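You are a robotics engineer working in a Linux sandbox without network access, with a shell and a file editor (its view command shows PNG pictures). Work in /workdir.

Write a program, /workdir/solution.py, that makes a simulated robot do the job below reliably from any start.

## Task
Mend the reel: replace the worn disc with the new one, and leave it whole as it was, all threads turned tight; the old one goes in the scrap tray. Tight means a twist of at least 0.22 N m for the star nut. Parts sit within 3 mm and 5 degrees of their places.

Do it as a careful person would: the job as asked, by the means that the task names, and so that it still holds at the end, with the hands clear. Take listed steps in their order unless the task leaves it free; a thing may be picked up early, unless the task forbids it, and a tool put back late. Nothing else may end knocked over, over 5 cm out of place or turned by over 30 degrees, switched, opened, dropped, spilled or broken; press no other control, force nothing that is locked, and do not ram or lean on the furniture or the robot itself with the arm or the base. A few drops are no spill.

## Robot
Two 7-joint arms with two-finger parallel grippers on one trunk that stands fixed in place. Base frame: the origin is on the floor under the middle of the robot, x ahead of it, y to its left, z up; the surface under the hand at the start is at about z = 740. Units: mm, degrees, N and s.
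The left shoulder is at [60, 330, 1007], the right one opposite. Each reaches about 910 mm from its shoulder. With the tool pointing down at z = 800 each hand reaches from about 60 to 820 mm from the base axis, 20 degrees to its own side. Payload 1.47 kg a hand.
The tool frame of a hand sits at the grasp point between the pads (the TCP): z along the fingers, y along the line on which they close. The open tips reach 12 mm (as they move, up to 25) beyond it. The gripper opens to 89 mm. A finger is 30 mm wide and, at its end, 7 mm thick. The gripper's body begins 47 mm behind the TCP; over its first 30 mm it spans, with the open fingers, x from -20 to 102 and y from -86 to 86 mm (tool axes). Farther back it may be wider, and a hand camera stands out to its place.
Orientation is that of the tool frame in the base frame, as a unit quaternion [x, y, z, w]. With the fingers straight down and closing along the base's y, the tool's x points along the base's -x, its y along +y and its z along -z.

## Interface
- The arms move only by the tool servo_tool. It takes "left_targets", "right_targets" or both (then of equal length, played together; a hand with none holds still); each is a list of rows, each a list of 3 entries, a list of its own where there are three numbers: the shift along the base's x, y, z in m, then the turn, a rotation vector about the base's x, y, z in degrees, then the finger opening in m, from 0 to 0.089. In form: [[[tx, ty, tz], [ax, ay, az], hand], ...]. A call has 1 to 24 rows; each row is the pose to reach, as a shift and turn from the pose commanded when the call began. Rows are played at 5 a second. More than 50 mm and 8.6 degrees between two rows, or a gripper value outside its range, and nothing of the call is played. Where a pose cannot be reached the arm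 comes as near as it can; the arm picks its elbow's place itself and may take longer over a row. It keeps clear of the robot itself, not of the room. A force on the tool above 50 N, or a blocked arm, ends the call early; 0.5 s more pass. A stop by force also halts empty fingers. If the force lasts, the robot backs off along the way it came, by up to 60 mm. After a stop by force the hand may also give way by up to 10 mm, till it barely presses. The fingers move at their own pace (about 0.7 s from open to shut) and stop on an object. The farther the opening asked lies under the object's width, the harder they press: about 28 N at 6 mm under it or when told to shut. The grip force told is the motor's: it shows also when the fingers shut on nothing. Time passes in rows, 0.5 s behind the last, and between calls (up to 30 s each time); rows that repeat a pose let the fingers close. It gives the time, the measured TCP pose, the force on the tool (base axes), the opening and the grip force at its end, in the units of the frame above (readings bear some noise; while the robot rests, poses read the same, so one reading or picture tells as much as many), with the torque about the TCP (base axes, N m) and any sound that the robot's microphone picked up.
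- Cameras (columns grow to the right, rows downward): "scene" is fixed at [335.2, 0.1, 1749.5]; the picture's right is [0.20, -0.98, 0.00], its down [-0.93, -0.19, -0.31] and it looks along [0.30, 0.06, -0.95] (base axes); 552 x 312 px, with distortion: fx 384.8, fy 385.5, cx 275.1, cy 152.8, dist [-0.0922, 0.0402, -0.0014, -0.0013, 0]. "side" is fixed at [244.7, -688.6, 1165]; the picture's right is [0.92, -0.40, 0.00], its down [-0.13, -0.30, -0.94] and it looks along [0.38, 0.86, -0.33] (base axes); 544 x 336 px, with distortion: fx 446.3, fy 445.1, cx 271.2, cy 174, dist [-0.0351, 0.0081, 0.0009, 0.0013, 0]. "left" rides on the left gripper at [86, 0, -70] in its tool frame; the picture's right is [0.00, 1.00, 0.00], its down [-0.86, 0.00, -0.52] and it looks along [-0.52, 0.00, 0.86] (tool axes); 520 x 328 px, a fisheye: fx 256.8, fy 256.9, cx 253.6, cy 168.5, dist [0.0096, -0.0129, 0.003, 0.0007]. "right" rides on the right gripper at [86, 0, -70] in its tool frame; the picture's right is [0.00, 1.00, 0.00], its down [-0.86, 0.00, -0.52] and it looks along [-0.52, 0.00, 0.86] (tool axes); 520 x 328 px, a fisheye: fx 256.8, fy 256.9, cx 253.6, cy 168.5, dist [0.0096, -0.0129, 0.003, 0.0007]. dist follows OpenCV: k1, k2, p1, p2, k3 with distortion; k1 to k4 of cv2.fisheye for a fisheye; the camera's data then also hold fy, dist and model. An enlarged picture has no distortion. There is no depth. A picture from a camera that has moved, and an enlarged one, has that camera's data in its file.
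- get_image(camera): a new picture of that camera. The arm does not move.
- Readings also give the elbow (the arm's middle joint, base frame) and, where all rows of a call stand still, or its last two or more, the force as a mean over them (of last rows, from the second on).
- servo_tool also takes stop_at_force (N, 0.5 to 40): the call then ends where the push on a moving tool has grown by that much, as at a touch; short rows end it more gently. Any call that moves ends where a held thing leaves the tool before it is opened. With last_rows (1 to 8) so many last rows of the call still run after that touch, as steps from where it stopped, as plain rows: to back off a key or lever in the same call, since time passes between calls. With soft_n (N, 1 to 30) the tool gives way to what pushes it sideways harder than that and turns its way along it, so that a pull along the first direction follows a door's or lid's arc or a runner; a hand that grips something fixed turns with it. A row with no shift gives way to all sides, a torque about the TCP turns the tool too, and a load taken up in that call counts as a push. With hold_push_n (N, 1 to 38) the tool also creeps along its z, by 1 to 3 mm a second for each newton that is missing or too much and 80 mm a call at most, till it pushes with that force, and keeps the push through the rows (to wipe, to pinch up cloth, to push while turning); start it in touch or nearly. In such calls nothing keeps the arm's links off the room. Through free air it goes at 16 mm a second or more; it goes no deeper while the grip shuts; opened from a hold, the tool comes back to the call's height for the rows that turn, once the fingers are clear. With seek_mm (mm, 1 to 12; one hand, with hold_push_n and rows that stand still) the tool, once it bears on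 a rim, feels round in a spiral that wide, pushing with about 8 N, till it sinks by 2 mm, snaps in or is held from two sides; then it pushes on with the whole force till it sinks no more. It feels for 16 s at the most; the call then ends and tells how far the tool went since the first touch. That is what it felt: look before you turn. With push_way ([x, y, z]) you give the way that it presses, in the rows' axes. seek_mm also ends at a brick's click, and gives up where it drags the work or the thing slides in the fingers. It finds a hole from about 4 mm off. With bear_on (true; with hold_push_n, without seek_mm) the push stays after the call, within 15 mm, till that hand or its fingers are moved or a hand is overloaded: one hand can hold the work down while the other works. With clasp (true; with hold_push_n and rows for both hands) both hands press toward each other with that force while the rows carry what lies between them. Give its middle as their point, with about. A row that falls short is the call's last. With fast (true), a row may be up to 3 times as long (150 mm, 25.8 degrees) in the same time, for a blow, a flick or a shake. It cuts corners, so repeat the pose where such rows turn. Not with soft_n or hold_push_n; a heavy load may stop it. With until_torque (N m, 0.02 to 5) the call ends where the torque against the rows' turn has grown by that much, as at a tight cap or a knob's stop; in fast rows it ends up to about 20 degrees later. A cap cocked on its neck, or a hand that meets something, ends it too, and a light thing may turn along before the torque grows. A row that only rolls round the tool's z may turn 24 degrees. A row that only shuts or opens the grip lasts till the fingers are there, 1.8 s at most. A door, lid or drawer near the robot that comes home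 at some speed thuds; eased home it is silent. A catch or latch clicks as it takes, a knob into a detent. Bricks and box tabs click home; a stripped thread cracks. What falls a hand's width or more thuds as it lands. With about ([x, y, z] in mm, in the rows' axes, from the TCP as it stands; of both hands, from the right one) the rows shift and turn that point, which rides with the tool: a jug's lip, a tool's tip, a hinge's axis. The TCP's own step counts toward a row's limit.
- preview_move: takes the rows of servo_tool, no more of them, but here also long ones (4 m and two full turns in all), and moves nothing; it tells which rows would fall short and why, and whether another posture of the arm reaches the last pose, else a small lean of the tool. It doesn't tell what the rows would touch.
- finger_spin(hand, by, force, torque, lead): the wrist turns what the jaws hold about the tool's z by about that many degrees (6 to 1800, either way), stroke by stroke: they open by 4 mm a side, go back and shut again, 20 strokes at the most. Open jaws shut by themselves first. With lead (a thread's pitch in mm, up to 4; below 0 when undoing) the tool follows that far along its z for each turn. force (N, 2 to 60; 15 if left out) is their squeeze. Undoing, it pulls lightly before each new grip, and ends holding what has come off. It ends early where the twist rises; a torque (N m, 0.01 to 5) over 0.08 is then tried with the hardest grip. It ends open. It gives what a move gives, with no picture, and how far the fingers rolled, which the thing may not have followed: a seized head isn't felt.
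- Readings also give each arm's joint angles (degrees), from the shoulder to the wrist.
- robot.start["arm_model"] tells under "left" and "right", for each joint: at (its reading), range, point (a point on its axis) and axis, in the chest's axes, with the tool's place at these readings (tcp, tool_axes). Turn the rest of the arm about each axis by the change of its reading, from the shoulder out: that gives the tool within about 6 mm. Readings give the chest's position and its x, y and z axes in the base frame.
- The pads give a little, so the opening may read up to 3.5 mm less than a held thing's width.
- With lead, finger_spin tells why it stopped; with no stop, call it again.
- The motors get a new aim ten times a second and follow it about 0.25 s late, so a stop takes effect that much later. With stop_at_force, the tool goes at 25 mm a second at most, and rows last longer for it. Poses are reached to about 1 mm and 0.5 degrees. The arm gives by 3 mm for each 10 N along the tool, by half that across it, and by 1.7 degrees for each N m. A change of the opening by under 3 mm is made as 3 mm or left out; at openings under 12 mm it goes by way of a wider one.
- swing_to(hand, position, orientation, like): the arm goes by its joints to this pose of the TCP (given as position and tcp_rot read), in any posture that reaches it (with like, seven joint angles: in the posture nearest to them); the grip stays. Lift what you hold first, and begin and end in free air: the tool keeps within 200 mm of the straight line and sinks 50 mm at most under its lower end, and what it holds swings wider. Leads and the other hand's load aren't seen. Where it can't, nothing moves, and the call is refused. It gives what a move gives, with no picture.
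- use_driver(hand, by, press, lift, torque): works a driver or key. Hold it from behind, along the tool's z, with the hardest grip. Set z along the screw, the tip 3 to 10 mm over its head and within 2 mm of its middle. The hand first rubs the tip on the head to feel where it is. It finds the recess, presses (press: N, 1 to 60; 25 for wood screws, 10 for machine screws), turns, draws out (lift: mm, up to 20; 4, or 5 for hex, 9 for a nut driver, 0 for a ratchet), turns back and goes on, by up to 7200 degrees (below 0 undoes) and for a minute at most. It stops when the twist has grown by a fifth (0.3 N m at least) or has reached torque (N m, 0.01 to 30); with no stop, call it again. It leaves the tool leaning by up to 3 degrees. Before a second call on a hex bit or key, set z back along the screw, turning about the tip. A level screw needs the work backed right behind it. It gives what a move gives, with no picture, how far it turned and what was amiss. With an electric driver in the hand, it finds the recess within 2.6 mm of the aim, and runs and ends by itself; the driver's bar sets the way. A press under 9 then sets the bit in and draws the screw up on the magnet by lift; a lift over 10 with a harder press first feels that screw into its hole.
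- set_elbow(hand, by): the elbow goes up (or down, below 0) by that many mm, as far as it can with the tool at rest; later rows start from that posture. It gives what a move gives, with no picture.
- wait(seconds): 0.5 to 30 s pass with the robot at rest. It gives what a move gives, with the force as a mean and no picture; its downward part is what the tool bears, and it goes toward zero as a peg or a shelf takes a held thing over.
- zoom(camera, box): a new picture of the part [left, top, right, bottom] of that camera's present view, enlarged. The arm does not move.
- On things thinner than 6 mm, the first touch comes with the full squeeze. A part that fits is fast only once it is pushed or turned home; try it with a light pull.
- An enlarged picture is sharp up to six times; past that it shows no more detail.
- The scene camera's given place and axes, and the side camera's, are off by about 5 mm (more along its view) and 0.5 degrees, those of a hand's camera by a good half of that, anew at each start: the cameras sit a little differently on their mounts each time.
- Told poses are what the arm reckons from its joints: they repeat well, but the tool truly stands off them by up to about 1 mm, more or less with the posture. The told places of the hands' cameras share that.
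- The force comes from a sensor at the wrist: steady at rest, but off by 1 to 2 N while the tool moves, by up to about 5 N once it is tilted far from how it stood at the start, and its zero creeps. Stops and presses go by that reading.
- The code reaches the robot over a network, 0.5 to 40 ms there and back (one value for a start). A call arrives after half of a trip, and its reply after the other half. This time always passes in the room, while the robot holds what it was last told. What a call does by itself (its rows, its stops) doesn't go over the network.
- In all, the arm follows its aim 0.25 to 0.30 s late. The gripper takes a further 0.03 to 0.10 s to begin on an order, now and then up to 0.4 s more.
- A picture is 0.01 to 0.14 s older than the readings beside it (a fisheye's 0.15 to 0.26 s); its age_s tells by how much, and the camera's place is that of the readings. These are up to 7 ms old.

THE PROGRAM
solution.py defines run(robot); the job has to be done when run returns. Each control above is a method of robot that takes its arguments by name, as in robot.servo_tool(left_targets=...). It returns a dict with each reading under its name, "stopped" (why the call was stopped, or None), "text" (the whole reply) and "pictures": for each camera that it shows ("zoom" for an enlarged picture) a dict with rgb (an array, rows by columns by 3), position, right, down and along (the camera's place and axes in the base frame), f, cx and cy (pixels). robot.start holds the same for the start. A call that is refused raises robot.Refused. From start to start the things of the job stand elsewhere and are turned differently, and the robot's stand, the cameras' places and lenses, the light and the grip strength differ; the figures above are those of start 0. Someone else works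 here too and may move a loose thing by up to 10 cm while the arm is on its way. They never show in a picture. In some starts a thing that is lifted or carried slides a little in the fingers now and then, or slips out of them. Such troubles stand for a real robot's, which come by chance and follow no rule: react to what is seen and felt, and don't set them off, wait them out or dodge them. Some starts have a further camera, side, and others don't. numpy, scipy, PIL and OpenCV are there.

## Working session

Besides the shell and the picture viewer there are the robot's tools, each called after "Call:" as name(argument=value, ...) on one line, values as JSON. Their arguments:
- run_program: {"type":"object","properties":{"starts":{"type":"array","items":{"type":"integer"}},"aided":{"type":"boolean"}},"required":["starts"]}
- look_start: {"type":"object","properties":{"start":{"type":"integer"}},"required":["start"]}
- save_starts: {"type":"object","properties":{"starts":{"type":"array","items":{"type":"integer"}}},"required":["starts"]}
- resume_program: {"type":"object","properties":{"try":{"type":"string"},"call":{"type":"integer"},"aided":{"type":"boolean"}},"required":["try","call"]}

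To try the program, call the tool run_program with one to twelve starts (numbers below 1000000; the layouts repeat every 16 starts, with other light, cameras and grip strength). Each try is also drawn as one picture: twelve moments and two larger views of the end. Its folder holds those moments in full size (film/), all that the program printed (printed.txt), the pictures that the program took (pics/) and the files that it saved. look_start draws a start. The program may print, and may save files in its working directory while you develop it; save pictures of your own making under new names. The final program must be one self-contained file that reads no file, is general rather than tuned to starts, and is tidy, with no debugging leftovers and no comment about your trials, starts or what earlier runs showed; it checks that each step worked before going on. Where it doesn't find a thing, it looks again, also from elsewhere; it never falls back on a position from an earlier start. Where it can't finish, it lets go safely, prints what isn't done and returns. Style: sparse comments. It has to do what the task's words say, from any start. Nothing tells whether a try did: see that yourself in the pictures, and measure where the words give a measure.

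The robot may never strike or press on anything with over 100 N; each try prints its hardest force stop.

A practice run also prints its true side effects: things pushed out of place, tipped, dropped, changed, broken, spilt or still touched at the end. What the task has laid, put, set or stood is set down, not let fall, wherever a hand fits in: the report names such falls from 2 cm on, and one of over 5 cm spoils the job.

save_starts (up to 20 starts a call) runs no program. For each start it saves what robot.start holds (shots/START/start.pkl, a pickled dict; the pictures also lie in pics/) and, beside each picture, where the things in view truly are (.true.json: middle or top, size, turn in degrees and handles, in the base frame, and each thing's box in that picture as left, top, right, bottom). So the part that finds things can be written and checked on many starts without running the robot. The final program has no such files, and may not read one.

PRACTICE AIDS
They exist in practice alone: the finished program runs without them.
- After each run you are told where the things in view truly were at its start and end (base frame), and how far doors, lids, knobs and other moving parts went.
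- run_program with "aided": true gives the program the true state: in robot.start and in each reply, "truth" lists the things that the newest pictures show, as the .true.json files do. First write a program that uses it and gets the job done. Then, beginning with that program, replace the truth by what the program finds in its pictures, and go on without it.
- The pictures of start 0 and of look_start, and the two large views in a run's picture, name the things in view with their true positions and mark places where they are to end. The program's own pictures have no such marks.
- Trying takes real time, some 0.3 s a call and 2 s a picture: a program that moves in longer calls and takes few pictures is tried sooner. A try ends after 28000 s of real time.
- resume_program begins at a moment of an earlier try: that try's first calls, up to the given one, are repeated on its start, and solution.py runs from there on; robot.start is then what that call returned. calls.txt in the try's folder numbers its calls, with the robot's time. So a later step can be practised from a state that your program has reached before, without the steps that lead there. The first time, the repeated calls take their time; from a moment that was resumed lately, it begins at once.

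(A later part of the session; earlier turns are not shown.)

```bash
cd /workdir && head -c 29000 src/e_job.py
```

```text
# ---------------------------------------------------------------- the job

@dataclass
class Sighting:
    place: np.ndarray
    turn: np.ndarray
    view: View = None
    mounted: bool = False

    @property
    def yaw(self):
        return heading(self.turn[:, 0])

    @property
    def upright(self):
        return self.turn[2, 2] > 0.999


@dataclass
class Grasp:
    cost: float
    arm: Arm
    yaw: float
    tilt: float
    tcp: np.ndarray
    span: float

    @property
    def way(self):
        return attitude(self.yaw, self.tilt).apply(UP)


class Job:
    def __init__(self, robot):
        self.robot = robot
        self.arms = [Arm(robot, "left"), Arm(robot, "right")]
        self.main = self.arms[0]
        self.bench = BENCH
        self.axis = self.tray = self.tray_yaw = self.crank_yaw = self.card_gap = None
        self.last = {}          # where each part was last seen or left
        self.fallen = set()     # parts that have not been set down since they slipped
        self.tried = []         # places and yaws of moves to the bench that came to nothing
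        self.bare = self.paper = np.zeros(Chart.XY.shape[:2], bool)

    def steps(self):
        yield "find the reel", self.survey
        for part in (NUT, COLLAR, CRANK, SPOOL):
            yield f"take off the {part.name}", partial(self.strip, part)
        yield "put the worn disc in the scrap tray", self.scrap
        for part in (NEW_DISC, SPOOL, CRANK, COLLAR):
            yield f"put on the {part.name}", partial(self.mount, part)
        yield "screw on the star nut and tighten it", self.fasten

    def persist(self, step):
        """Repeat a step until it finds itself done."""
        for _ in range(TRIES):
            try:
                self.free_hands()
                if step():
                    return True
            except (Missed, self.robot.Refused) as trouble:
                print(f"Trying again: {trouble}")
                if isinstance(trouble, Slipped):
                    self.fallen.add(trouble.part)
                    self.last[trouble.part] = Sighting(trouble.place, np.eye(3))
        return False

    def free_hands(self):
        for arm in self.arms:
            if arm.part:
                self.park(arm)
            elif arm.pose[2] < self.bench + TRAVEL - 1:
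                arm.move(opening=min(89, max(arm.opening, arm.width + SPREAD * (arm.opening < arm.width - 3))))
                self.rise(arm)

    # ------------------------------------------------------------ getting about

    def nearest(self, spot):
        return min(self.arms, key=lambda arm: apart(arm.shoulder, spot))

    def looker(self, spot):
        return self.main if self.main.reaches([*spot[:2], self.bench + TRAVEL]) else self.nearest(spot)

    def seat(self, part):
        return np.array([*self.axis, self.bench + part.seat])

    def clear_height(self, arm, tilt):
        """The TCP's height over the bench at which hand and load pass over the reel."""
        return SPINDLE_TOP + 6 - arm.hang(0, tilt)[2] if arm.part else TRAVEL

    def rise(self, arm):
        z = self.bench + self.clear_height(arm, arm.pose[4])
        if arm.pose[2] < z - 1:
            if abs(arm.pose[4]) > 2 and arm.pose[2] < self.bench + RUN_IN and apart(arm.pose, self.axis) > 25:
                arm.move(arm.pose[:3] - RUN_IN * arm.rotation.apply(UP), step=15)
            arm.move(arm.within_reach([*arm.pose[:2], z], *arm.pose[3:]), step=15 if arm.part else 25)

    def withdraw(self, arm):
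        rest = np.array([440, 480 * arm.sign, self.bench + 260])
        if np.linalg.norm(arm.pose[:3] - rest) > 1:
            self.rise(arm)
            arm.move(rest, yaw=90 * arm.sign, tilt=0)

    def hover(self, arm, spot, yaw=None, tilt=0.0, height=None, opening=None):
        """Bring one hand over a spot, as near as it reaches, with the other out of the way."""
        for other in self.arms:
            if other is not arm:
                self.withdraw(other)
        self.rise(arm)
        yaw = 90 * arm.sign if yaw is None else yaw
        height = height or max(self.clear_height(arm, step) for step in np.linspace(arm.pose[4], tilt, 5))
        place = arm.within_reach([*spot[:2], self.bench + height], yaw, tilt)
        if not arm.part and arm.joints[1] < 0 and apart(place, arm.shoulder) > 470:
            arm.move(z=max(arm.pose[2], self.bench + 230))
            arm.swing(arm.within_reach([*place[:2], self.bench + 230], yaw, 0), yaw)
        if abs(arm.pose - [*place, yaw, tilt]).max() > 0.3 or opening not in (None, arm.opening):
            arm.move(place, yaw=yaw, tilt=tilt, opening=opening, rest=1)
            log(f"      hover {arm.side} {arm.pose} j {arm.joints}")  #DBG

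    def approach(self, grasp, opening=None):
        start = grasp.tcp - RUN_IN * grasp.way
        self.hover(grasp.arm, start, grasp.yaw, grasp.tilt, opening=opening)
        grasp.arm.move(start, step=25)

    def yaws(self, arm, yaw, period):
        """Hand yaws that are `yaw` and some periods, the handiest first."""
        first = 55 + (arm.sign * yaw - 55) % period
        return sorted(arm.sign * np.arange(first, 305, period), key=lambda option: abs(abs(option) - 90))

    def grip_yaws(self, arm, part, yaw):
        return self.yaws(arm, yaw, min(part.period, 180)) if part.period else self.yaws(arm, 0, 10)

    def reel_yaw(self):
        return self.yaws(self.main, self.crank_yaw, 180)[0]

    # ------------------------------------------------------------ room

    def blocks(self):
        """Middle, turn and size of the reel's base and of the tray."""
        turn = turned(self.crank_yaw + 90)
        yield [*self.axis, self.bench] + 25 * turn[:, 0], turn, BASE_SIZE
        if self.tray is not None:
            yield np.array([*self.tray, self.bench]), turned(self.tray_yaw), TRAY_SIZE

    def solids(self, points):
        """For each thing of known shape: how far these points lie outside its outline, and its height."""
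        for middle, turn, size in self.blocks():
            x, y, _ = ((points - middle) @ turn).T
            outside = outside_box(x, y, size[0] / 2, size[1] / 2)
            if size is TRAY_SIZE:
                yield from ((outside, TRAY_FLOOR), (abs(outside + 2.5) - 2.5, size[2]))
            else:
                yield from ((outside, size[2]), (outside_box(x - 50, y, 14, 70), 43), (outside_box(x - 25, y, 12, 7), 34))
        radius = np.linalg.norm(points[:, :2] - self.axis, axis=1)
        yield from ((radius - 40, 24), (radius - 12, 36), (radius - 3, SPINDLE_TOP))
        for part, found in self.last.items():
            if found.mounted:
                yield radius - part.width / 2, part.seat + part.height

    def risk(self, points, room):
        """What it costs to put the hand's points here: inf at tall things, by degrees at low ones."""
        height = points[:, 2] - self.bench
        if (Chart.at(self.card_gap, points) + 0.25 * height).min() < 2 or height.min() < 0.5:
            return np.inf
        risk = 0.0
        for outside, top in self.solids(points):
            depth = np.minimum(3 - outside, top + 1 - height).max()
            if depth > 0:
                risk += 10 + 12 * depth if depth < 4 else np.inf
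        gaps, height = room(points[height < 44]), height[height < 44]
        return risk + 2.5 * np.clip(8 - gaps[height < 27].min(initial=8), 0, 20) + np.clip(6 - gaps.min(initial=6), 0, 12)

    def plan(self, options, room):
        """The safest and plainest of these grasps, if there is any."""
        for grasp in options:
            grasp.cost += abs(grasp.tilt) + abs(abs(grasp.yaw) - 90) / 30
            grasp.cost += sum(max(0, 40 - 2 * abs(wrap(grasp.yaw - yaw, 180)))
                              for spot, yaw in self.tried if apart(spot, grasp.tcp) < 20)
        best, least = None, np.inf
        for grasp in sorted(options, key=lambda grasp: grasp.cost):
            if grasp.cost < least and all(grasp.arm.reaches(grasp.tcp - back * grasp.way, grasp.yaw, grasp.tilt)
                                          for back in (0, RUN_IN)):
                outline = np.vstack([hand_outline(grasp.span), hand_outline(grasp.span + SPREAD)])
                cost = grasp.cost + self.risk(grasp.tcp + attitude(grasp.yaw, grasp.tilt).apply(outline), room)
                if cost < least:
                    best, least = grasp, cost
        if best and least > 1: log(f"  plan cost {least:.1f} ({best.cost:.1f}) {best.arm.side} yaw {best.yaw:.0f} tilt {best.tilt:.0f} span {best.span} tcp {best.tcp}")  #DBG
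        return best

    def upright_grasps(self, part, found, favourite):
        for arm, tilt in itertools.product(self.arms, TILTS):
            for yaw in self.grip_yaws(arm, part, found.yaw):
                tcp = found.place - attitude(yaw, tilt).apply(grasp_of(part, tilt))
                yield Grasp(15 * (arm is not favourite or tilt != 0), arm, yaw, tilt, tcp, part.width)

    def any_grasps(self, part, found, favourite):
        """Grasps of a part that lies anyhow; best are those from which tilting the hand rights it."""
        along, across, bore = found.turn.T
        if part is CRANK:
            handles = [(part.middle, across, part.width), (KNOB + 6 * UP, along, 18)]
        else:
            handles = [(part.middle, unit(np.cross(UP, bore)), part.width)]
        for point, closing, span in [*handles, (part.middle, bore, part.height)]:
            slope = np.degrees(np.arcsin(min(abs(closing[2]), 1)))
            for arm in self.arms if slope < 35 else []:
                for yaw, tilt in itertools.product(self.yaws(arm, heading(closing) - 90, 180), TILTS):
                    rotation = attitude(yaw, tilt)
                    x, y, z = rotation.inv().apply(bore)
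                    level = heading((-z, x)) if part is CRANK else wrap(heading((-z, x)) - 30, 180) + 30
                    left = 90 if abs(y) > 0.7 else abs(level - np.clip(level, *TILT_RANGE))
                    cost = slope + 2 * np.clip(left - 25, 0, 35) + 15 * (arm is not favourite)
                    for shift, depth in itertools.product((0,) if span == 18 else (0, -10, 10), (5, 2.5)):
                        tcp = found.place + found.turn @ point - rotation.apply([shift, 0, tip_reach(span) - depth])
                        yield Grasp(cost + abs(shift) / 2 + 10 - 2 * depth, arm, yaw, tilt, tcp, span)

    def free_spot(self, part, arms):
        """An open place on the bench that these arms reach, with nothing on the way to it from the reel."""
        room = Chart.signed_distance(~self.bare)
        reach, in_way = Chart.distance(self.axis), 0
        for other, found in self.last.items():
            if other is not part and not found.mounted:
                room = np.minimum(room, Chart.distance(found.place) - other.extent)
                way = Chart.distance(found.place) + apart(found.place, self.axis) - reach
                in_way += np.clip(other.extent + part.extent - way, 0, 60)
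        if self.tray is not None:
            room = np.minimum(room, Chart.distance(self.tray) - 80)
        room = np.minimum(np.minimum(room - part.extent, self.card_gap - 80), reach - 105)
        for arm in arms:
            room = np.where(abs(Chart.distance(arm.shoulder) - 500) < 160, room, -1)
        cost = (reach + 0.3 * np.max([Chart.distance(arm.shoulder) for arm in arms], axis=0)
                + 30 * np.maximum(40 - room, 0) + 2 * in_way)
        cell = np.unravel_index(np.argmin(np.where(room > 15, cost, np.inf)), cost.shape)
        if room[cell] <= 15:
            raise Missed(f"no room on the bench for the {part.name}")
        return np.array([*Chart.XY[cell], self.bench])

    # ------------------------------------------------------------ looking

    def outlooks(self):
        """Wide views from one place after another."""
        for spot in OUTLOOKS:
            arm = self.nearest(spot)
            self.hover(arm, spot, 60 * arm.sign, height=270)
            yield arm, arm.view()

    def survey(self):
        views = [View(self.robot.start["pictures"][arm.side]) for arm in self.arms]
        for views in itertools.chain([views], ([view] for _, view in self.outlooks())):
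            reels, discs = [], []
            for view in views:
                chart = Chart(view, self.bench + 5)
                self.bare, self.paper = self.bare | chart.bare, self.paper | chart.masks["paper"]
                discs += chart.spots(NEW_DISC)
                reels += Chart(view, self.bench + 68).reels()
                self.see_tray(view)
            card = Chart.grown(Chart.share(self.paper & ~self.bare, 10) > 0.6, 30, -30) & ~self.bare
            self.card_gap = Chart.signed_distance(Chart.grown(card, -25, 25))
            if discs and NEW_DISC not in self.last:
                self.last[NEW_DISC] = Sighting(np.append(max(discs, key=lambda disc: disc[1])[0], self.bench), np.eye(3))
            for spot, _ in sorted(reels, key=lambda reel: -reel[1])[:2]:
                if Chart.at(self.card_gap, spot) > 20 and self.measure_reel(spot):
                    return True
        raise Missed("the reel is not in sight")

    def see_tray(self, view):
        trays = Chart(view, self.bench + 16).trays()
        if trays:
            self.tray, self.tray_yaw = trays[0]
        return bool(trays)

    def calibrate(self, arm, part, place, height):
        """Look at a part from two opposite sides: the mean is its place, the rest the camera's error."""
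        seen = []
        arm.lens_error = np.zeros(3)
        for yaw in (270, 90):
            self.hover(arm, place, yaw * arm.sign, height=height)
            view = arm.close_up(place + part.height * UP, part.extent + 18)
            found, part_yaw, score = fit_level(view, part, place, 9, depth=10)
            log(f"  calibrate {found} yaw {part_yaw:.1f} score {score:.2f}")  #DBG
            if score < SURE:
                raise Missed(f"lost sight of the {part.name}")
            seen.append((found + part.height * UP, view.origin))
        top = (seen[0][0][2] + seen[1][0][2]) / 2
        faces = [origin + (face - origin) * (top - origin[2]) / (face - origin)[2] for face, origin in seen]
        if apart(*faces) > 16:
            raise Missed(f"the {part.name} has moved")
        place = np.array([*np.mean(faces, axis=0)[:2], place[2]])
        arm.lens_error = arm.rotation.inv().apply(place + part.height * UP - faces[1])
        arm.calibrated = True
        log(f"  lens error {arm.side} {arm.lens_error} place {place}")  #DBG
        return place

    def measure_reel(self, spot):
        arm = self.main = self.nearest(spot)
        place = np.array([*spot, self.bench + NUT.seat])
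        self.hover(arm, spot, height=230, opening=60)
        found, _, score = fit_level(arm.close_up(place, 65), NUT, place, 33, depth=10)
        log(f"  reel {spot} -> {found} score {score:.2f}")  #DBG
        if score < SURE:
            return False
        self.axis = self.calibrate(arm, NUT, np.append(found[:2], place[2]), 190)[:2]
        error = self.nut_top() - (self.bench + NUT.seat + NUT.height)
        if abs(error) > 12:
            raise Missed("the top of the reel is not where it was seen")
        self.bench += error
        arm.lens_error += arm.rotation.inv().apply(error * UP)
        self.hover(arm, self.axis, height=190, opening=60)
        _, self.crank_yaw, score = fit_on_axis(arm.close_up(self.seat(CRANK), 85), CRANK, self.seat(CRANK), 0)
        log(f"  bench {self.bench:.2f} crank {self.crank_yaw:.1f} score {score:.2f} tray {self.tray}")  #DBG
        for part in (NUT, COLLAR, CRANK, SPOOL, WORN_DISC):
            self.last[part] = Sighting(self.seat(part), np.eye(3), mounted=True)
        return True

    def nut_top(self):
        """Height of the nut's top, by touch."""
        arm, tips = self.main, tip_reach(0)
        top = self.bench + NUT.seat + NUT.height
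        self.hover(arm, self.axis, opening=0)
        if arm.lower(top + tips + 4) > 2:
            arm.move(z=arm.pose[2] + 3)
        arm.lower(top + tips - 14, step=1, force=3)
        top = arm.position[2] - tips - 0.5
        self.rise(arm)
        return top

    def see_mounted(self, part, yaw):
        self.hover(self.main, self.axis, yaw, opening=part.width + SPREAD)
        seat = self.seat(part)
        rise = SPINDLE_TOP - part.seat
        view = self.main.close_up(seat + (rise / 2 + part.height) * UP, part.extent + 12 + rise / 4)
        height, yaw, score = fit_on_axis(view, part, seat, rise)
        log(f"  mounted? {part.name} +{height:.1f} yaw {yaw:.1f} score {score:.2f} {truth(part)}")  #DBG
        return Sighting(seat + height * UP, turned(yaw), view, True) if score > SURE - 0.09 else None

    def see_level(self, arm, part, near, span=15):
        """The part, if it stands upright about where it is expected."""
        view = arm.close_up(near.place, part.extent + span + 12)
        place, yaw, score = fit_level(view, part, near.place, span, near.yaw, min(30, part.period))
        log(f"  level? {part.name} {near.place} -> {place} yaw {yaw:.1f} score {score:.2f} {truth(part)}")  #DBG
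        return Sighting(place, turned(yaw)) if score > SURE else None

    def see_anyhow(self, arm, part, view):
        """The part, however it lies, if this wide view shows it."""
        return None

    def sightings(self, part):
        near = self.last.get(part)
        if near and apart(near.place, self.axis) > 60:
            arm = self.looker(near.place)
            self.hover(arm, near.place, opening=part.width + SPREAD)
            if part not in self.fallen:
                yield self.see_level(arm, part, Sighting(np.append(near.place[:2], min(near.place[2], self.bench + 5)), near.turn))
            yield self.see_anyhow(arm, part, arm.view())
        for yaw in self.yaws(self.main, self.crank_yaw, 180):
            yield self.see_mounted(part, yaw)
            yield self.see_anyhow(self.main, part, self.main.view())
        for arm, view in self.outlooks():
            yield self.see_anyhow(arm, part, view)

    def locate(self, part):
        found = next(filter(None, self.sightings(part)), None)
        if found is None:
            self.robot.get_image(camera="scene"); log(f"GIVE UP {part.name} {truth(part)}"); raise RuntimeError("lost")  #DBG
            raise Missed(f"the {part.name} is not in sight")
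        self.last[part] = found
        return found

    # ------------------------------------------------------------ handling

    def pick(self, part, found, favourite):
        """Lift a loose part, upright in the favoured hand if that can be."""
        looker = self.looker(found.place)
        if apart(looker.pose, found.place) > 80:
            self.hover(looker, found.place)
        room = Chart(looker.view(), self.bench).room_around(part, found.place, found.turn, self.blocks())
        grasp = self.plan(list((self.upright_grasps if found.upright else self.any_grasps)(part, found, favourite)), room)
        if grasp is None:
            raise Missed(f"no hand can get at the {part.name}")
        arm = grasp.arm
        self.tried.append((grasp.tcp, grasp.yaw))
        if found.upright and not arm.calibrated:
            self.calibrate(arm, part, found.place, TRAVEL)
        self.approach(grasp, grasp.span + SPREAD)
        if found.upright:
            again = self.see_level(arm, part, found, 9)
            if again is None or apart(again.place, found.place) > 6:
                raise Missed(f"the {part.name} has been moved")
            if grasp.tilt == 0:
                arm.move([*again.place[:2], arm.pose[2] - 10], yaw=grasp.yaw + wrap(again.yaw - found.yaw, 60), rest=1)
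                found = again
        if arm.lower(grasp.tcp[2], way=grasp.way) > 2.5:
            raise Missed(f"the fingers met something beside the {part.name}")
        arm.grip(part, grasp.span)
        self.tried.pop()
        arm.hold(part, found.place, found.turn)
        arm.first_sight = arm.sight_held()[0] if found.upright and arm is self.main and grasp.tilt == 0 else None
        self.rise(arm)
        return arm

    def set_down(self, arm, place, yaw, tilt):
        part, tcp = arm.part, place - arm.hang(yaw, tilt)
        grasp = Grasp(0, arm, yaw, tilt, tcp + 12 * UP, arm.span)
        self.approach(grasp)
        if arm.lower(grasp.tcp[2], step=5, way=grasp.way) > 3:
            self.bare = self.bare & (Chart.distance(place) > 30)
            raise Missed(f"something lies where the {part.name} was to go")
        gap = arm.lower(tcp[2] - 8, step=1.5, force=3) - 8
        log(f"  set down {part.name} at {place} yaw {yaw:.0f} tilt {tilt:.0f} level {arm.level:.0f} gap {gap:.1f}")  #DBG
        self.last[part] = Sighting(place, turned(heading(arm.held_turn(yaw, tilt)[:, 0])))
        self.fallen.discard(part)
        arm.release()
        self.rise(arm)

    def park(self, arm):
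        """Set down what a hand holds, as nearly level as the hand can tilt; discs where either arm reaches them."""
        arms = self.arms if arm.part in (NEW_DISC, WORN_DISC) or arm is not self.main else [arm]
        tilt = 0 if abs(arm.part_turn[1, 2]) > 0.7 else np.clip(arm.level, *TILT_RANGE)
        yaw = arm.sign * 90 if tilt > 28 or arm.part is NUT else arm.pose[3]
        self.set_down(arm, self.free_spot(arm.part, arms), yaw, tilt)

    def fetch(self, part, found):
        """Take a part upright in the main hand, or else move it to where that can be done."""
        arm = self.pick(part, found, self.main)
        if arm.first_sight is None:
            self.park(arm)
        return arm.part is not None

    def grip_mounted(self, part, found):
        """Take hold of a part on the spindle; a disc lies so deep that only a tilted hand gets round it."""
        arm = self.main
        rise = found.place[2] - self.seat(part)[2]
        place = self.seat(part) + (rise if rise > 4 else 0) * UP
        yaw = self.grip_yaws(arm, part, found.yaw)[0] if part.period else self.reel_yaw()
        tilt = 26 if part in (NEW_DISC, WORN_DISC) else 0
        tcp = place - attitude(yaw, tilt).apply(grasp_of(part, tilt)) - (1.5 if tilt else 0) * UP
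        self.hover(arm, tcp, yaw, tilt, opening=part.width + SPREAD)
        if arm.lower(tcp[2]) > 3:
            raise Missed(f"the fingers met something on the way to the {part.name}")
        arm.grip(part, part.width)
        return place

    def take_off(self, part, found):
        arm, place = self.main, self.grip_mounted(part, found)
        if part is NUT:
            place = self.unscrew(place)
        arm.hold(part, place, turned(arm.pose[3] if part is NUT else found.yaw))
        self.last[part] = Sighting(place, found.turn)
        self.rise(arm)
        return arm

    def over_spindle(self, yaw):
        """Bring the held part's bore just over the spindle, and see that it still sits in the fingers as it did."""
        arm, part = self.main, self.main.part
        self.hover(arm, self.axis - arm.hang(yaw, 0)[:2], yaw)
        sight, score = arm.sight_held()
        x, z, tilt, _ = sight - arm.first_sight
        if score < SURE - 0.1 or abs(tilt) > 8 or abs(x + z) > 4 or abs(z) > 8:
            raise Missed(f"the {part.name} has shifted in the fingers")

    def push_home(self, underside):
        """Slide the held part down the spindle, feeling for the bore wherever it catches."""
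        arm = self.main
        hang = attitude(*arm.pose[3:]).apply(arm.grasp)[2]
        deepest = -np.inf if arm.pose[4] > 10 else self.bench + SPINDLE_TOP - PALM
        goal = max(underside - hang, deepest)
        for _ in range(3):
            arm.lower(goal - 2, force=5)
            if arm.position[2] < goal + 3.2:
                break
            before = arm.position  #DBG
            arm.move(rest=1, hold_push_n=5, seek_mm=4, push_way=[0, 0, -1])
            log(f"  seek {before} -> {arm.position}")  #DBG
        log(f"  home {arm.part.name} {arm.position} over goal {arm.position[2] - goal:.1f}")  #DBG
        if arm.position[2] + hang > max(self.bench + SPINDLE_TOP - 8, underside + 3.2):
            raise Missed(f"the {arm.part.name} does not go onto the spindle")
        self.last[arm.part] = Sighting(self.seat(arm.part), np.eye(3), mounted=True)
        self.fallen.discard(arm.part)

    # ------------------------------------------------------------ the nut

    def regrip(self, way, underside):
        """Take the nut anew, with as much of the wrist's travel ahead as its lobes allow."""
        arm = self.main
        arm.move(opening=NUT.width + SPREAD)
        if arm.joints[1] > 25 and abs(arm.joints[2]) > 50:
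            arm.raise_elbow()
        back = 60 * ((WRIST + way * arm.wrist) // 60)
        arm.move(yaw=arm.pose[3] - way * back, roll=23)
        arm.move([*self.axis, underside + NUT.hold + tip_reach(NUT.width)])
        arm.grip(NUT, NUT.width)

    def unscrew(self, place):
        """Turn the gripped nut until it lifts; where its underside then is."""
        arm, seat = self.main, self.seat(NUT)[2]
        underside = place[2]
        for _ in range(14):
            by = WRIST - arm.wrist
            arm.move(yaw=arm.pose[3] + by, roll=23)
            underside += PITCH * by / 360
            if underside > seat + NUT_TRAVEL:
                underside = seat + NUT_TRAVEL
                hang, start = arm.pose[2] - underside, arm.pose[2]
                if arm.move(z=start + 9, step=1.5, stop_at_force=6):
                    return np.array([*self.axis, arm.pose[2] - hang])
                arm.move(z=start)
            self.regrip(1, underside)
        raise Missed("the star nut does not come off")

    def screw(self, underside):
        """Turn the gripped nut down until it bears the full twist."""
        arm, seat = self.main, self.seat(NUT)[2]
        for _ in range(16):
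            if arm.wrist + WRIST < 70:
                self.regrip(-1, underside)
            rise, yaw = underside - seat, arm.pose[3]
            arm.move(z=arm.pose[2] - (1.5 if rise > NUT_TRAVEL - 1.5 else 0.4))
            free = arm.move(yaw=yaw - (arm.wrist + WRIST), roll=23 if rise > 1.5 else 13, until_torque=0.1)
            underside = max(seat, underside - PITCH * (yaw - arm.pose[3]) / 360)
            if not free: log(f"  screw rise {underside - seat:.1f} F {arm.reading('ft_force')} w {arm.width}")  #DBG
            if not free and self.tighten(underside):
                return
        raise Missed("the star nut does not draw tight")

    def tighten(self, underside):
        """Turn in small steps, reading the torque that each one takes; False if it does not build up."""
        arm = self.main
        if arm.wrist + WRIST < 70:
            self.regrip(-1, underside)
        twists, width = [0.0, 0.0], arm.width
        for count in range(16):
            arm.move(yaw=arm.pose[3] - 4)
            twists.append(arm.reading("moment")[2])
            twist, yielding = np.mean(twists[-3:]), arm.width > width + 1
            if twist > (TIGHT + 0.05 if yielding else TWIST):
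                log(f"  tight {(np.array(twists) * 100).astype(int)} w {width} {arm.width}")  #DBG
                return True
            if yielding or count > 5 and twist < 0.08:
                break
        log(f"  not tight {(np.array(twists) * 100).astype(int)} w {width} {arm.width}")  #DBG
        return False

    # ------------------------------------------------------------ the steps

    def strip(self, part):
        found = self.locate(part)
        if found.upright and found.place[2] < self.bench + 3:
            return True
        self.park(self.take_off(part, found) if found.mounted else self.pick(part, found, self.main))
        return False

    def scrap(self):
        if self.tray is None and not any(self.see_tray(view) for _, view in self.outlooks()):
            raise Missed("the scrap tray is not in sight")
        found = self.locate(WORN_DISC)
        if found.mounted:
            arm = self.take_off(WORN_DISC, found)
        elif (found.upright and WORN_DISC not in self.fallen
              and Chart(self.looker(found.place).view(), self.bench + TRAY_FLOOR).in_tray(found.place)):
            return True
        else:
            arm = self.pick(WORN_DISC, found, self.nearest(self.tray))
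        for _ in range(3):
            place = np.array([*self.tray, self.bench + TRAY_FLOOR + 1])
            options = [Grasp(abs(tilt - arm.level), arm, yaw, tilt, place - arm.hang(yaw, tilt) + UP, arm.span)
                       for yaw in self.yaws(arm, 0, 10) for tilt in arm.level + np.array([0, -6, 6, -12, 12])
                       if TILT_RANGE[0] < tilt < 42]
            grasp = self.plan(options, lambda points: np.full(len(points), np.inf))
            if grasp is None or abs(arm.part_turn[1, 2]) > 0.3:
                self.park(arm)
                return False
            self.hover(arm, grasp.tcp - RUN_IN * grasp.way, grasp.yaw, grasp.tilt)
            view = arm.view()
            if not (self.see_tray(view) or Chart(view, self.bench + TR
```

```bash
cd /workdir && tail -c +28900 src/e_job.py; echo -----; cat src/z_debug.py; echo -----; cat dev/drops.py; echo ----; cat dev/build.py dev/ed.py dev/u.py
```

```text
            view = arm.view()
            if not (self.see_tray(view) or Chart(view, self.bench + TRAY_FLOOR).in_tray(place)):
                break
            log(f"  tray {self.tray} {truth('scrap tray')}")  #DBG
            if apart(self.tray, place) < 10:
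                self.tried.append((grasp.tcp, grasp.yaw))
                self.set_down(arm, place - UP, grasp.yaw, grasp.tilt)
                return False
        self.tray = None
        raise Missed("lost sight of the scrap tray")

    def mount(self, part):
        arm, seat = self.main, self.seat(part)
        found = self.locate(part)
        if found.mounted:
            askew = wrap(self.crank_yaw - found.yaw) if part is CRANK else 0
            if found.place[2] - seat[2] < 4 and abs(askew) < 2.5 and part not in self.fallen:
                return True
            arm.hold(part, self.grip_mounted(part, found), found.turn)
            if part in self.fallen:
                arm.move(z=arm.pose[2] + 8)
            arm.move(yaw=np.clip(arm.sign * (arm.pose[3] + askew), 40, 320) * arm.sign)
        elif self.fetch(part, found):
            yaw = self.reel_yaw()
            if part is CRANK:
                yaw = self.crank_yaw - heading(arm.held_turn(0, 0)[:, 0])
            self.over_spindle(arm.sign * (arm.sign * yaw % 360))
        else:
            return False
        self.push_home(seat[2])
        arm.release()
        self.rise(arm)
        return False

    def fasten(self):
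        arm, seat = self.main, self.seat(NUT)[2]
        found = self.locate(NUT)
        if found.mounted:
            underside = self.grip_mounted(NUT, found)[2]
        elif self.fetch(NUT, found):
            underside = seat + NUT_TRAVEL
            self.over_spindle(self.reel_yaw())
            self.push_home(underside)
            arm.part = None
        else:
            return False
        self.screw(underside)
        arm.release()
        proud = self.nut_top() - seat - NUT.height
        log(f"  proud {proud:.2f}")  #DBG
        if proud > 2:
            self.take_off(NUT, self.locate(NUT))
            raise Missed(f"the star nut jammed {proud:.0f} mm above its seat")
        return True


def grasp_of(part, tilt):
    """Where a part's origin is to lie in the tool frame; tilted fingers take it near their low corner."""
    slope = abs(np.sin(np.radians(tilt)))
    from_corner = min(15, 3.5 / max(slope, 0.01))
    contact = np.array([(from_corner - 15) * np.sign(tilt), 0, tip_reach(part.width)])
    return contact - attitude(0, tilt).inv().apply(UP) * (part.hold + from_corner * slope - 0.5 * (tilt != 0))


def run(robot):
    robot = Spy(robot)  #DBG
    job = Job(robot)
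    steps = list(job.steps())
    while steps and job.persist(steps[0][1]):
        log(f"DONE {steps[0][0]}")  #DBG
        steps.pop(0)

    def stand_clear():
        for arm in job.arms:
            job.withdraw(arm)
        return True
    job.persist(stand_clear)
    print("Not done: " + "; ".join(name for name, _ in steps) if steps else "The reel is mended.")
-----

np.set_printoptions(precision=1, suppress=True, linewidth=200)
class Spy:
    last = {}; seen = []; shots = 0; calls = 0
    def __init__(self, robot): self._r = robot; Spy.last = robot.start
    def __getattr__(self, name):
        f = getattr(self._r, name)
        if name in ("start", "Refused"): return f
        def call(**kw):
            r = f(**kw); Spy.calls += 1
            if "clock" in r: Spy.last = r
            if name in ("zoom", "get_image"): Spy.seen = r.get("truth") or []; Spy.shots += 1
            for line in r["text"].splitlines():
                if "sound" in line.lower() or "thud" in line or "crack" in line or "click" in line: log("    SOUND " + line[:160])
            return r
        return call
def log(text): print(f"{Spy.last.get('clock', 0):6.1f} c{Spy.calls} p{Spy.shots} {text}")
def truth(part):
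    name = part if isinstance(part, str) else {"spool": "reel spool", "crank": "reel crank", "collar": "spring collar"}.get(part.name, part.name)
    for t in Spy.seen:
        if t["name"] == name and "centre" in t: return f"T{t['centre'][:2]} z{t['foot_top_z'][0]} y{t['yaw']} t{t['tilt']}".replace(".0", "")
    return ""
-----


def run(robot):
    """Practice only: drop each part on purpose and photograph it."""
    import json
    robot = Spy(robot); job = Job(robot); job.persist(job.survey); arm = job.main
    rng = np.random.default_rng(int(abs(robot.start["pictures"]["scene"]["position"][0]) * 1000))
    forced = rng.random() < 0.4
    def name_of(part): return {"spool": "reel spool", "crank": "reel crank", "collar": "spring collar"}.get(part.name, part.name)
    def where(part):
        for cam in ("left", "scene"):
            robot.get_image(camera=cam)
            for t in Spy.seen:
                if t["name"] == name_of(part) and "centre" in t: return t
    for part in (NUT, COLLAR, CRANK, SPOOL, WORN_DISC):
        for attempt in range(3):
            try:
                job.free_hands()
                found = job.see_mounted(part, job.reel_yaw())
                if not found: break
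                job.take_off(part, found)
                if part is NUT: job.hover(arm, job.axis)
                spot = job.free_spot(part, [arm])
                if forced:
                    job.hover(arm, spot, 90, 56); log(f"tilted {arm.joints} {arm.reading('elbow')}")
                    arm.move(z=job.bench + rng.uniform(10, 40) - arm.hang(90, 56)[2] + 0); log(f"low {arm.joints} {arm.reading('ft_force')}")
                    arm.move(z=arm.pose[2] + 40)
                    span = arm.span; arm.part = None; start = arm.pose[:3].copy()
                    arm.opening = span + 20
                    arm.move(start + [rng.uniform(-30, 30), -30, 0], step=30)
                else:
                    way = unit(spot[:2] - job.axis); d = rng.uniform(2, 45); span = arm.span; arm.part = None
                    start = arm.pose[:3].copy(); arm.move(start + [*(way * d), 0]); arm.opening = span + 20
                    arm.move(arm.pose[:3] + [*(way * rng.uniform(3, 40)), 0])
                robot.wait(seconds=2)
            except Missed as e:
                log(f"missed {e}")
            job.free_hands(); job.hover(arm, job.axis)
            t = where(part); log(f"DROP {part.name} forced {forced} axis {job.axis} {t}")
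            if t is None or t["centre"][2] < 700: break
            c = np.array(t["centre"], float)
            if apart(c, job.axis) < 18 and c[2] > 775 and t["tilt"] < 25: continue
            if apart(c, job.axis) > 330: break
            for yaw in (60, 180, 300):
                job.hover(arm, c, yaw, opening=89)
                wide = arm.view(); n = Spy.calls
                z = arm.close_up(c + [*rng.uniform(-5, 5, 2), 0], part.extent + 25)
                pickle.dump(dict(part=part.name, truth=t, all=Spy.seen, wide=wide.picture, zoom=z.picture, shift=arm.rotation.apply(arm.lens_error),
                                 axis=job.axis, bench=job.bench, bare=np.packbits(job.bare), tray=job.tray), open(f"d_{part.name[:4]}_{yaw}.pkl", "wb"))
            break
import pickle
----
import sys
final='final' in sys.argv
s=''.join(open(f'/workdir/src/{f}.py').read() for f in ('a_head','b_parts','c_view','d_arm','e_job'))
if final: s=''.join(l for l in s.splitlines(True) if not l.rstrip().endswith('#DBG'))
else: s+=open('/workdir/src/z_debug.py').read()
open('/workdir/solution.py','w').write(s); compile(s,'solution.py','exec'); print(len(s.splitlines()),'lines')
def sub(p,a,b):
    p='/workdir/src/'+p+'.py'; s=open(p).read(); assert s.count(a)==1,(a,s.count(a)); open(p,'w').write(s.replace(a,b))
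def between(p,a,b,new):
    p='/workdir/src/'+p+'.py'; s=open(p).read(); assert s.count(a)==1,(a,s.count(a)); i=s.index(a); j=s.index(b,i); open(p,'w').write(s[:i]+new+s[j:])
import sys,pickle,numpy as np,cv2,json,glob
sys.path.insert(0,'/workdir/dev')
from base2 import project
from PIL import Image
def load(f): return pickle.load(open(f,'rb'))
def loadpng(f):
    d=json.load(open(f[:-4]+'.json')); d={k:(np.array(v) if isinstance(v,list) else v) for k,v in d.items()}
    d['rgb']=np.array(Image.open(f).convert('RGB')); return d
def plane(pic,o,ex,ey,nx,ny,res):
    u,v=np.meshgrid((np.arange(nx)-nx//2)*res,(np.arange(ny)-ny//2)*res)
    P=np.array(o,float)+u[...,None]*np.array(ex)+v[...,None]*np.array(ey)
    uv=project(pic,P.reshape(-1,3)).reshape(ny,nx,2).astype(np.float32)
    return cv2.remap(pic['rgb'],uv[...,0],uv[...,1],cv2.INTER_CUBIC)
def grid(im,res,step):
    im=im.copy(); ny,nx=im.shape[:2]
    for k in range(-40,41):
        x=int(nx//2+k*step/res); y=int(ny//2+k*step/res)
        if 0<=x<nx: im[::3,x]=(255,0,255) if k else (0,255,255)
        if 0<=y<ny: im[y,::3]=(255,0,255) if k else (0,255,255)
    return im
```

Call:
run_program(starts=[0,11], aided=true)

```text
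start 0: the program ran to its end; ended at 286 s after 191 calls; force stops 1, the hardest at 58 N; side effects: none; picture: runs/014_start0/film.png
truly, at the start (base frame, mm): new disc middle [604.0, -8.0, 744.0], turned 118.0 degrees; reel spool middle [590.0, 150.0, 802.0], turned -90.0 degrees; reel crank middle [590.0, 136.0, 835.0], turned -90.0 degrees; spring collar middle [590.0, 150.0, 836.0], turned -90.0 degrees; star nut middle [590.0, 150.0, 847.0], turned -90.0 degrees; worn disc middle [590.0, 150.0, 780.0], turned -90.0 degrees; scrap tray top [658.0, -152.0, 744.0], turned -81.0 degrees; scrap tray middle [658.0, -152.0, 752.0], turned -81.0 degrees
truly, at the end (base frame, mm): new disc middle [604.0, -8.0, 744.0], turned 118.0 degrees; reel spool middle [438.0, 194.0, 757.0], turned -112.0 degrees; reel crank middle [411.0, 138.0, 756.0], turned -73.0 degrees; spring collar middle [363.0, 153.0, 750.0], turned 9.0 degrees; star nut middle [448.0, 137.0, 746.0], turned -157.0 degrees; worn disc middle [486.0, 48.0, 744.0], turned -91.0 degrees; scrap tray top [658.0, -152.0, 744.0], turned -81.0 degrees; scrap tray middle [658.0, -152.0, 752.0], turned -81.0 degrees; leaflet middle [914.0, 153.0, 873.0], turned -94.0 degrees
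[437.  193.  899.8 180.    0. ] j [-10.8  -9.2  30.2 137.3   6.1  50.9  15.2]
 239.4 c157 p34       hover left [437.  193.  899.8 300.    0. ] j [-25.1 -10.9  44.1 137.1   9.8  51.2 132.4]
 240.5 c160 p36     swing left [-23.9 -17.6  40.3 130.   12.5  64.  129.5] [436.8 193.4 969.8]
 245.0 c161 p36        -> [ -0.7  18.4  22.8  94.4  -7.5  68.7 -66.2] [589.9 149.6 970.3]
 246.2 c162 p36       hover left [589.6 150.  899.8  90.    0. ] j [ -0.4  21.9  21.9 101.7  -9.3  58.3 -65. ]
 246.2 c163 p37   mounted? worn disc +0.2 yaw 0.0 score 0.59 T[590, 150] z776 y-90 t0
 247.9 c164 p37       hover left [589.6 154.3 899.8  90.   26. ] j [-16.9  20.1  29.9 109.6  20.3  49.5 -91.8]
 254.2 c166 p37   grip worn disc [589.6 154.8 804. ] w 37.8 f 28.4 F [ 0.3 -0.4 -0.3]
 257.6 c168 p37       hover left [452.  196.  889.5  90.   56. ] j [ -36.4    4.2   30.3  138.2   61.4   65.8 -137.6]
 257.6 c168 p37 tilted [ -36.4    4.2   30.3  138.2   61.4   65.8 -137.6] [ 129.   347.9 1296. ]
 258.8 c169 p37     short [ 1.5 -1.3 12.5 -1.   0.8] [ -33.6   21.8   28.8  136.    61.3   54.9 -146.8] []
 258.8 c169 p37     elbow [ 200.1  393.1 1261.9] [ -33.6   21.8   28.8  136.    61.3   54.9 -146.8] [453.5 194.7 799.1]
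 259.6 c170 p37        -> [ 200.1  393.1 1261.9] [ -33.6   21.8   28.8  136.1   61.4   54.8 -146.7] [453.5 194.7 799. ]
 260.5 c171 p37     stop [454.4 195.1 799.5] F [-1.4 -0.7  4.3]  the force on the tool passed its limit at 58 N (the reading
 260.5 c171 p37 missed the left arm was stopped in row 1 (left hand): the force on the tool passed its limit at 58 N (the readings are from after the stop); the commanded pose is now the measured one
 265.2 c174 p37       hover left [486.5  80.7 889.5  89.2  26. ] j [-16.2   6.9  39.4 128.7  32.   40.5 -91.6]
 271.5 c177 p37   set down worn disc at [486.   48.  739.8] yaw 89 tilt 26 level 26 gap 5.4
 276.7 c181 p37       hover left [589.6 150.  899.8  90.    0. ] j [ -5.2  22.7  27.5 101.6 -12.1  58.5 -63.1]
 276.7 c182 p38 DROP worn disc forced True axis [589.6 150. ] {'name': 'worn disc', 'centre': [486.0, 48.0, 744.0], 'size': [38.0, 38.0, 9.0], 'yaw': -91.0, 'tilt': 0, 'foot_top_z': [740.0, 749.0]}
 278.3 c183 p38       hover left [486.   48.  899.8  60.    0. ] j [ -1.4  14.5  37.4 113.8 -10.8  54.9 -78.6]
 282.1 c186 p40       hover left [486.   48.  899.8 180.    0. ] j [ 12.2  12.7  22.6 113.8  -5.9  54.5  38. ]
 285.9 c189 p42       hover left [486.   48.  899.8 300.    0. ] j [ 24.1  11.9  10.  113.8  -2.6  54.4 155.5]

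start 11: the program ran to its end; ended at 287 s after 191 calls; force stops 0; side effects: none; picture: runs/014_start11/film.png
truly, at the start (base frame, mm): new disc middle [770.0, -57.0, 744.0], turned -179.0 degrees; reel spool middle [690.0, 150.0, 802.0], turned -90.0 degrees; reel crank middle [690.0, 136.0, 835.0], turned -90.0 degrees; spring collar middle [690.0, 150.0, 836.0], turned -90.0 degrees; star nut middle [690.0, 150.0, 847.0], turned -90.0 degrees; worn disc middle [690.0, 150.0, 780.0], turned -90.0 degrees; scrap tray top [612.0, -79.0, 744.0], turned -61.0 degrees; scrap tray middle [612.0, -79.0, 752.0], turned -61.0 degrees
truly, at the end (base frame, mm): new disc middle [770.0, -57.0, 744.0], turned -179.0 degrees; reel spool middle [607.0, 247.0, 757.0], turned 173.0 degrees; reel crank middle [390.0, 137.0, 747.0], turned -104.0 degrees; spring collar middle [512.0, 155.0, 750.0], turned -120.0 degrees; star nut middle [547.0, 123.0, 746.0], turned -33.0 degrees; worn disc middle [550.0, 164.0, 744.0], turned -90.0 degrees; scrap tray top [612.0, -79.0, 744.0], turned -61.0 degrees; scrap tray middle [612.0, -79.0, 752.0], turned -61.0 degrees
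13.5  40.6   4.   70.1  -3.2  69.4 -72.1]
 221.0 c145 p31   mounted? spool +-2.0 yaw 0.0 score 0.58 T[690, 150] z785 y-90 t0
 226.9 c147 p31   grip spool [690.5 150.5 818. ] w 53.6 f 28.2 F [ 1.3 -0.5  0. ]
 231.0 c149 p31       hover left [550.  188.  900.4  90.   56. ] j [ -25.5   18.7   23.1  118.5   56.4   64.  -129. ]
 231.0 c149 p31 tilted [ -25.5   18.7   23.1  118.5   56.4   64.  -129. ] [ 195.   372.2 1269. ]
 231.9 c150 p31 low [ -22.    29.6   20.3  118.1   58.9   57.1 -137.8] [ 0.7 -0.4 -1.3]
 240.2 c156 p31       hover left [690.1 150.  900.6  90.    0. ] j [ 12.1  40.8   5.9  69.9  -4.   69.3 -72.1]
 240.2 c157 p32 DROP spool forced True axis [690.1 150. ] {'name': 'reel spool', 'centre': [607.0, 247.0, 757.0], 'size': [54.0, 54.0, 34.0], 'yaw': 173.0, 'tilt': 180, 'foot_top_z': [740.0, 774.0]}
 241.8 c158 p32       hover left [607.  247.  900.6  60.    0. ] j [  -0.7   19.8   10.5  103.    -4.2   57.8 -108.7]
 245.6 c161 p34       hover left [607.  247.  900.6 180.    0. ] j [ 12.9  19.5  -4.8 103.    2.   57.6   7.4]
 249.5 c164 p36       hover left [607.  247.  900.6 300.    0. ] j [ 26.6  20.7 -20.5 102.6   8.6  58.4 122.8]
 256.2 c168 p38       hover left [690.1 150.  900.6  90.2   0. ] j [  5.9  41.7  15.7  69.6 -11.2  70.1 -68.3]
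 256.2 c169 p39   mounted? worn disc +1.3 yaw 0.0 score 0.61 T[690, 150] z776 y-90 t0
 258.0 c170 p39       hover left [690.1 154.2 900.6  90.2  26. ] j [ -9.9  39.4  24.8  80.2  11.8  59.6 -86.4]
 264.3 c172 p39   grip worn disc [690.4 154.4 805.4] w 38.0 f 27.9 F [ 0.8 -0.6  0.7]
 267.8 c174 p39       hover left [550.  188.  890.3  90.   56. ] j [ -43.4   24.4   43.3  119.6   49.7   57.  -125.8]
 267.8 c174 p39 tilted [ -43.4   24.4   43.3  119.6   49.7   57.  -125.8] [ 198.2  411.  1257.8]
 269.1 c175 p39 low [ -38.9   38.5   39.2  118.6   47.4   47.1 -133.5] [ 0.7 -0.2 -0.4]
 277.4 c181 p39       hover left [690.1 150.  900.6  90.    0. ] j [  5.2  42.2  16.9  68.9 -11.9  70.7 -68.1]
 277.4 c182 p40 DROP worn disc forced True axis [690.1 150. ] {'name': 'worn disc', 'centre': [550.0, 164.0, 744.0], 'size': [38.0, 38.0, 9.0], 'yaw': -90.0, 'tilt': 0, 'foot_top_z': [740.0, 749.0]}
 279.1 c183 p40       hover left [550.  164.  900.6  60.    0. ] j [ -5.4  14.2  25.8 112.1  -7.5  55.2 -95.9]
 283.0 c186 p42       hover left [550.  164.  900.6 180.    0. ] j [  7.1  13.3  12.4 112.   -3.4  55.   21.1]
 286.8 c189 p44       hover left [550.  164.  900.6 300.    0. ] j [ 18.7  12.9  -0.1 112.1   0.3  55.  138.6]
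```

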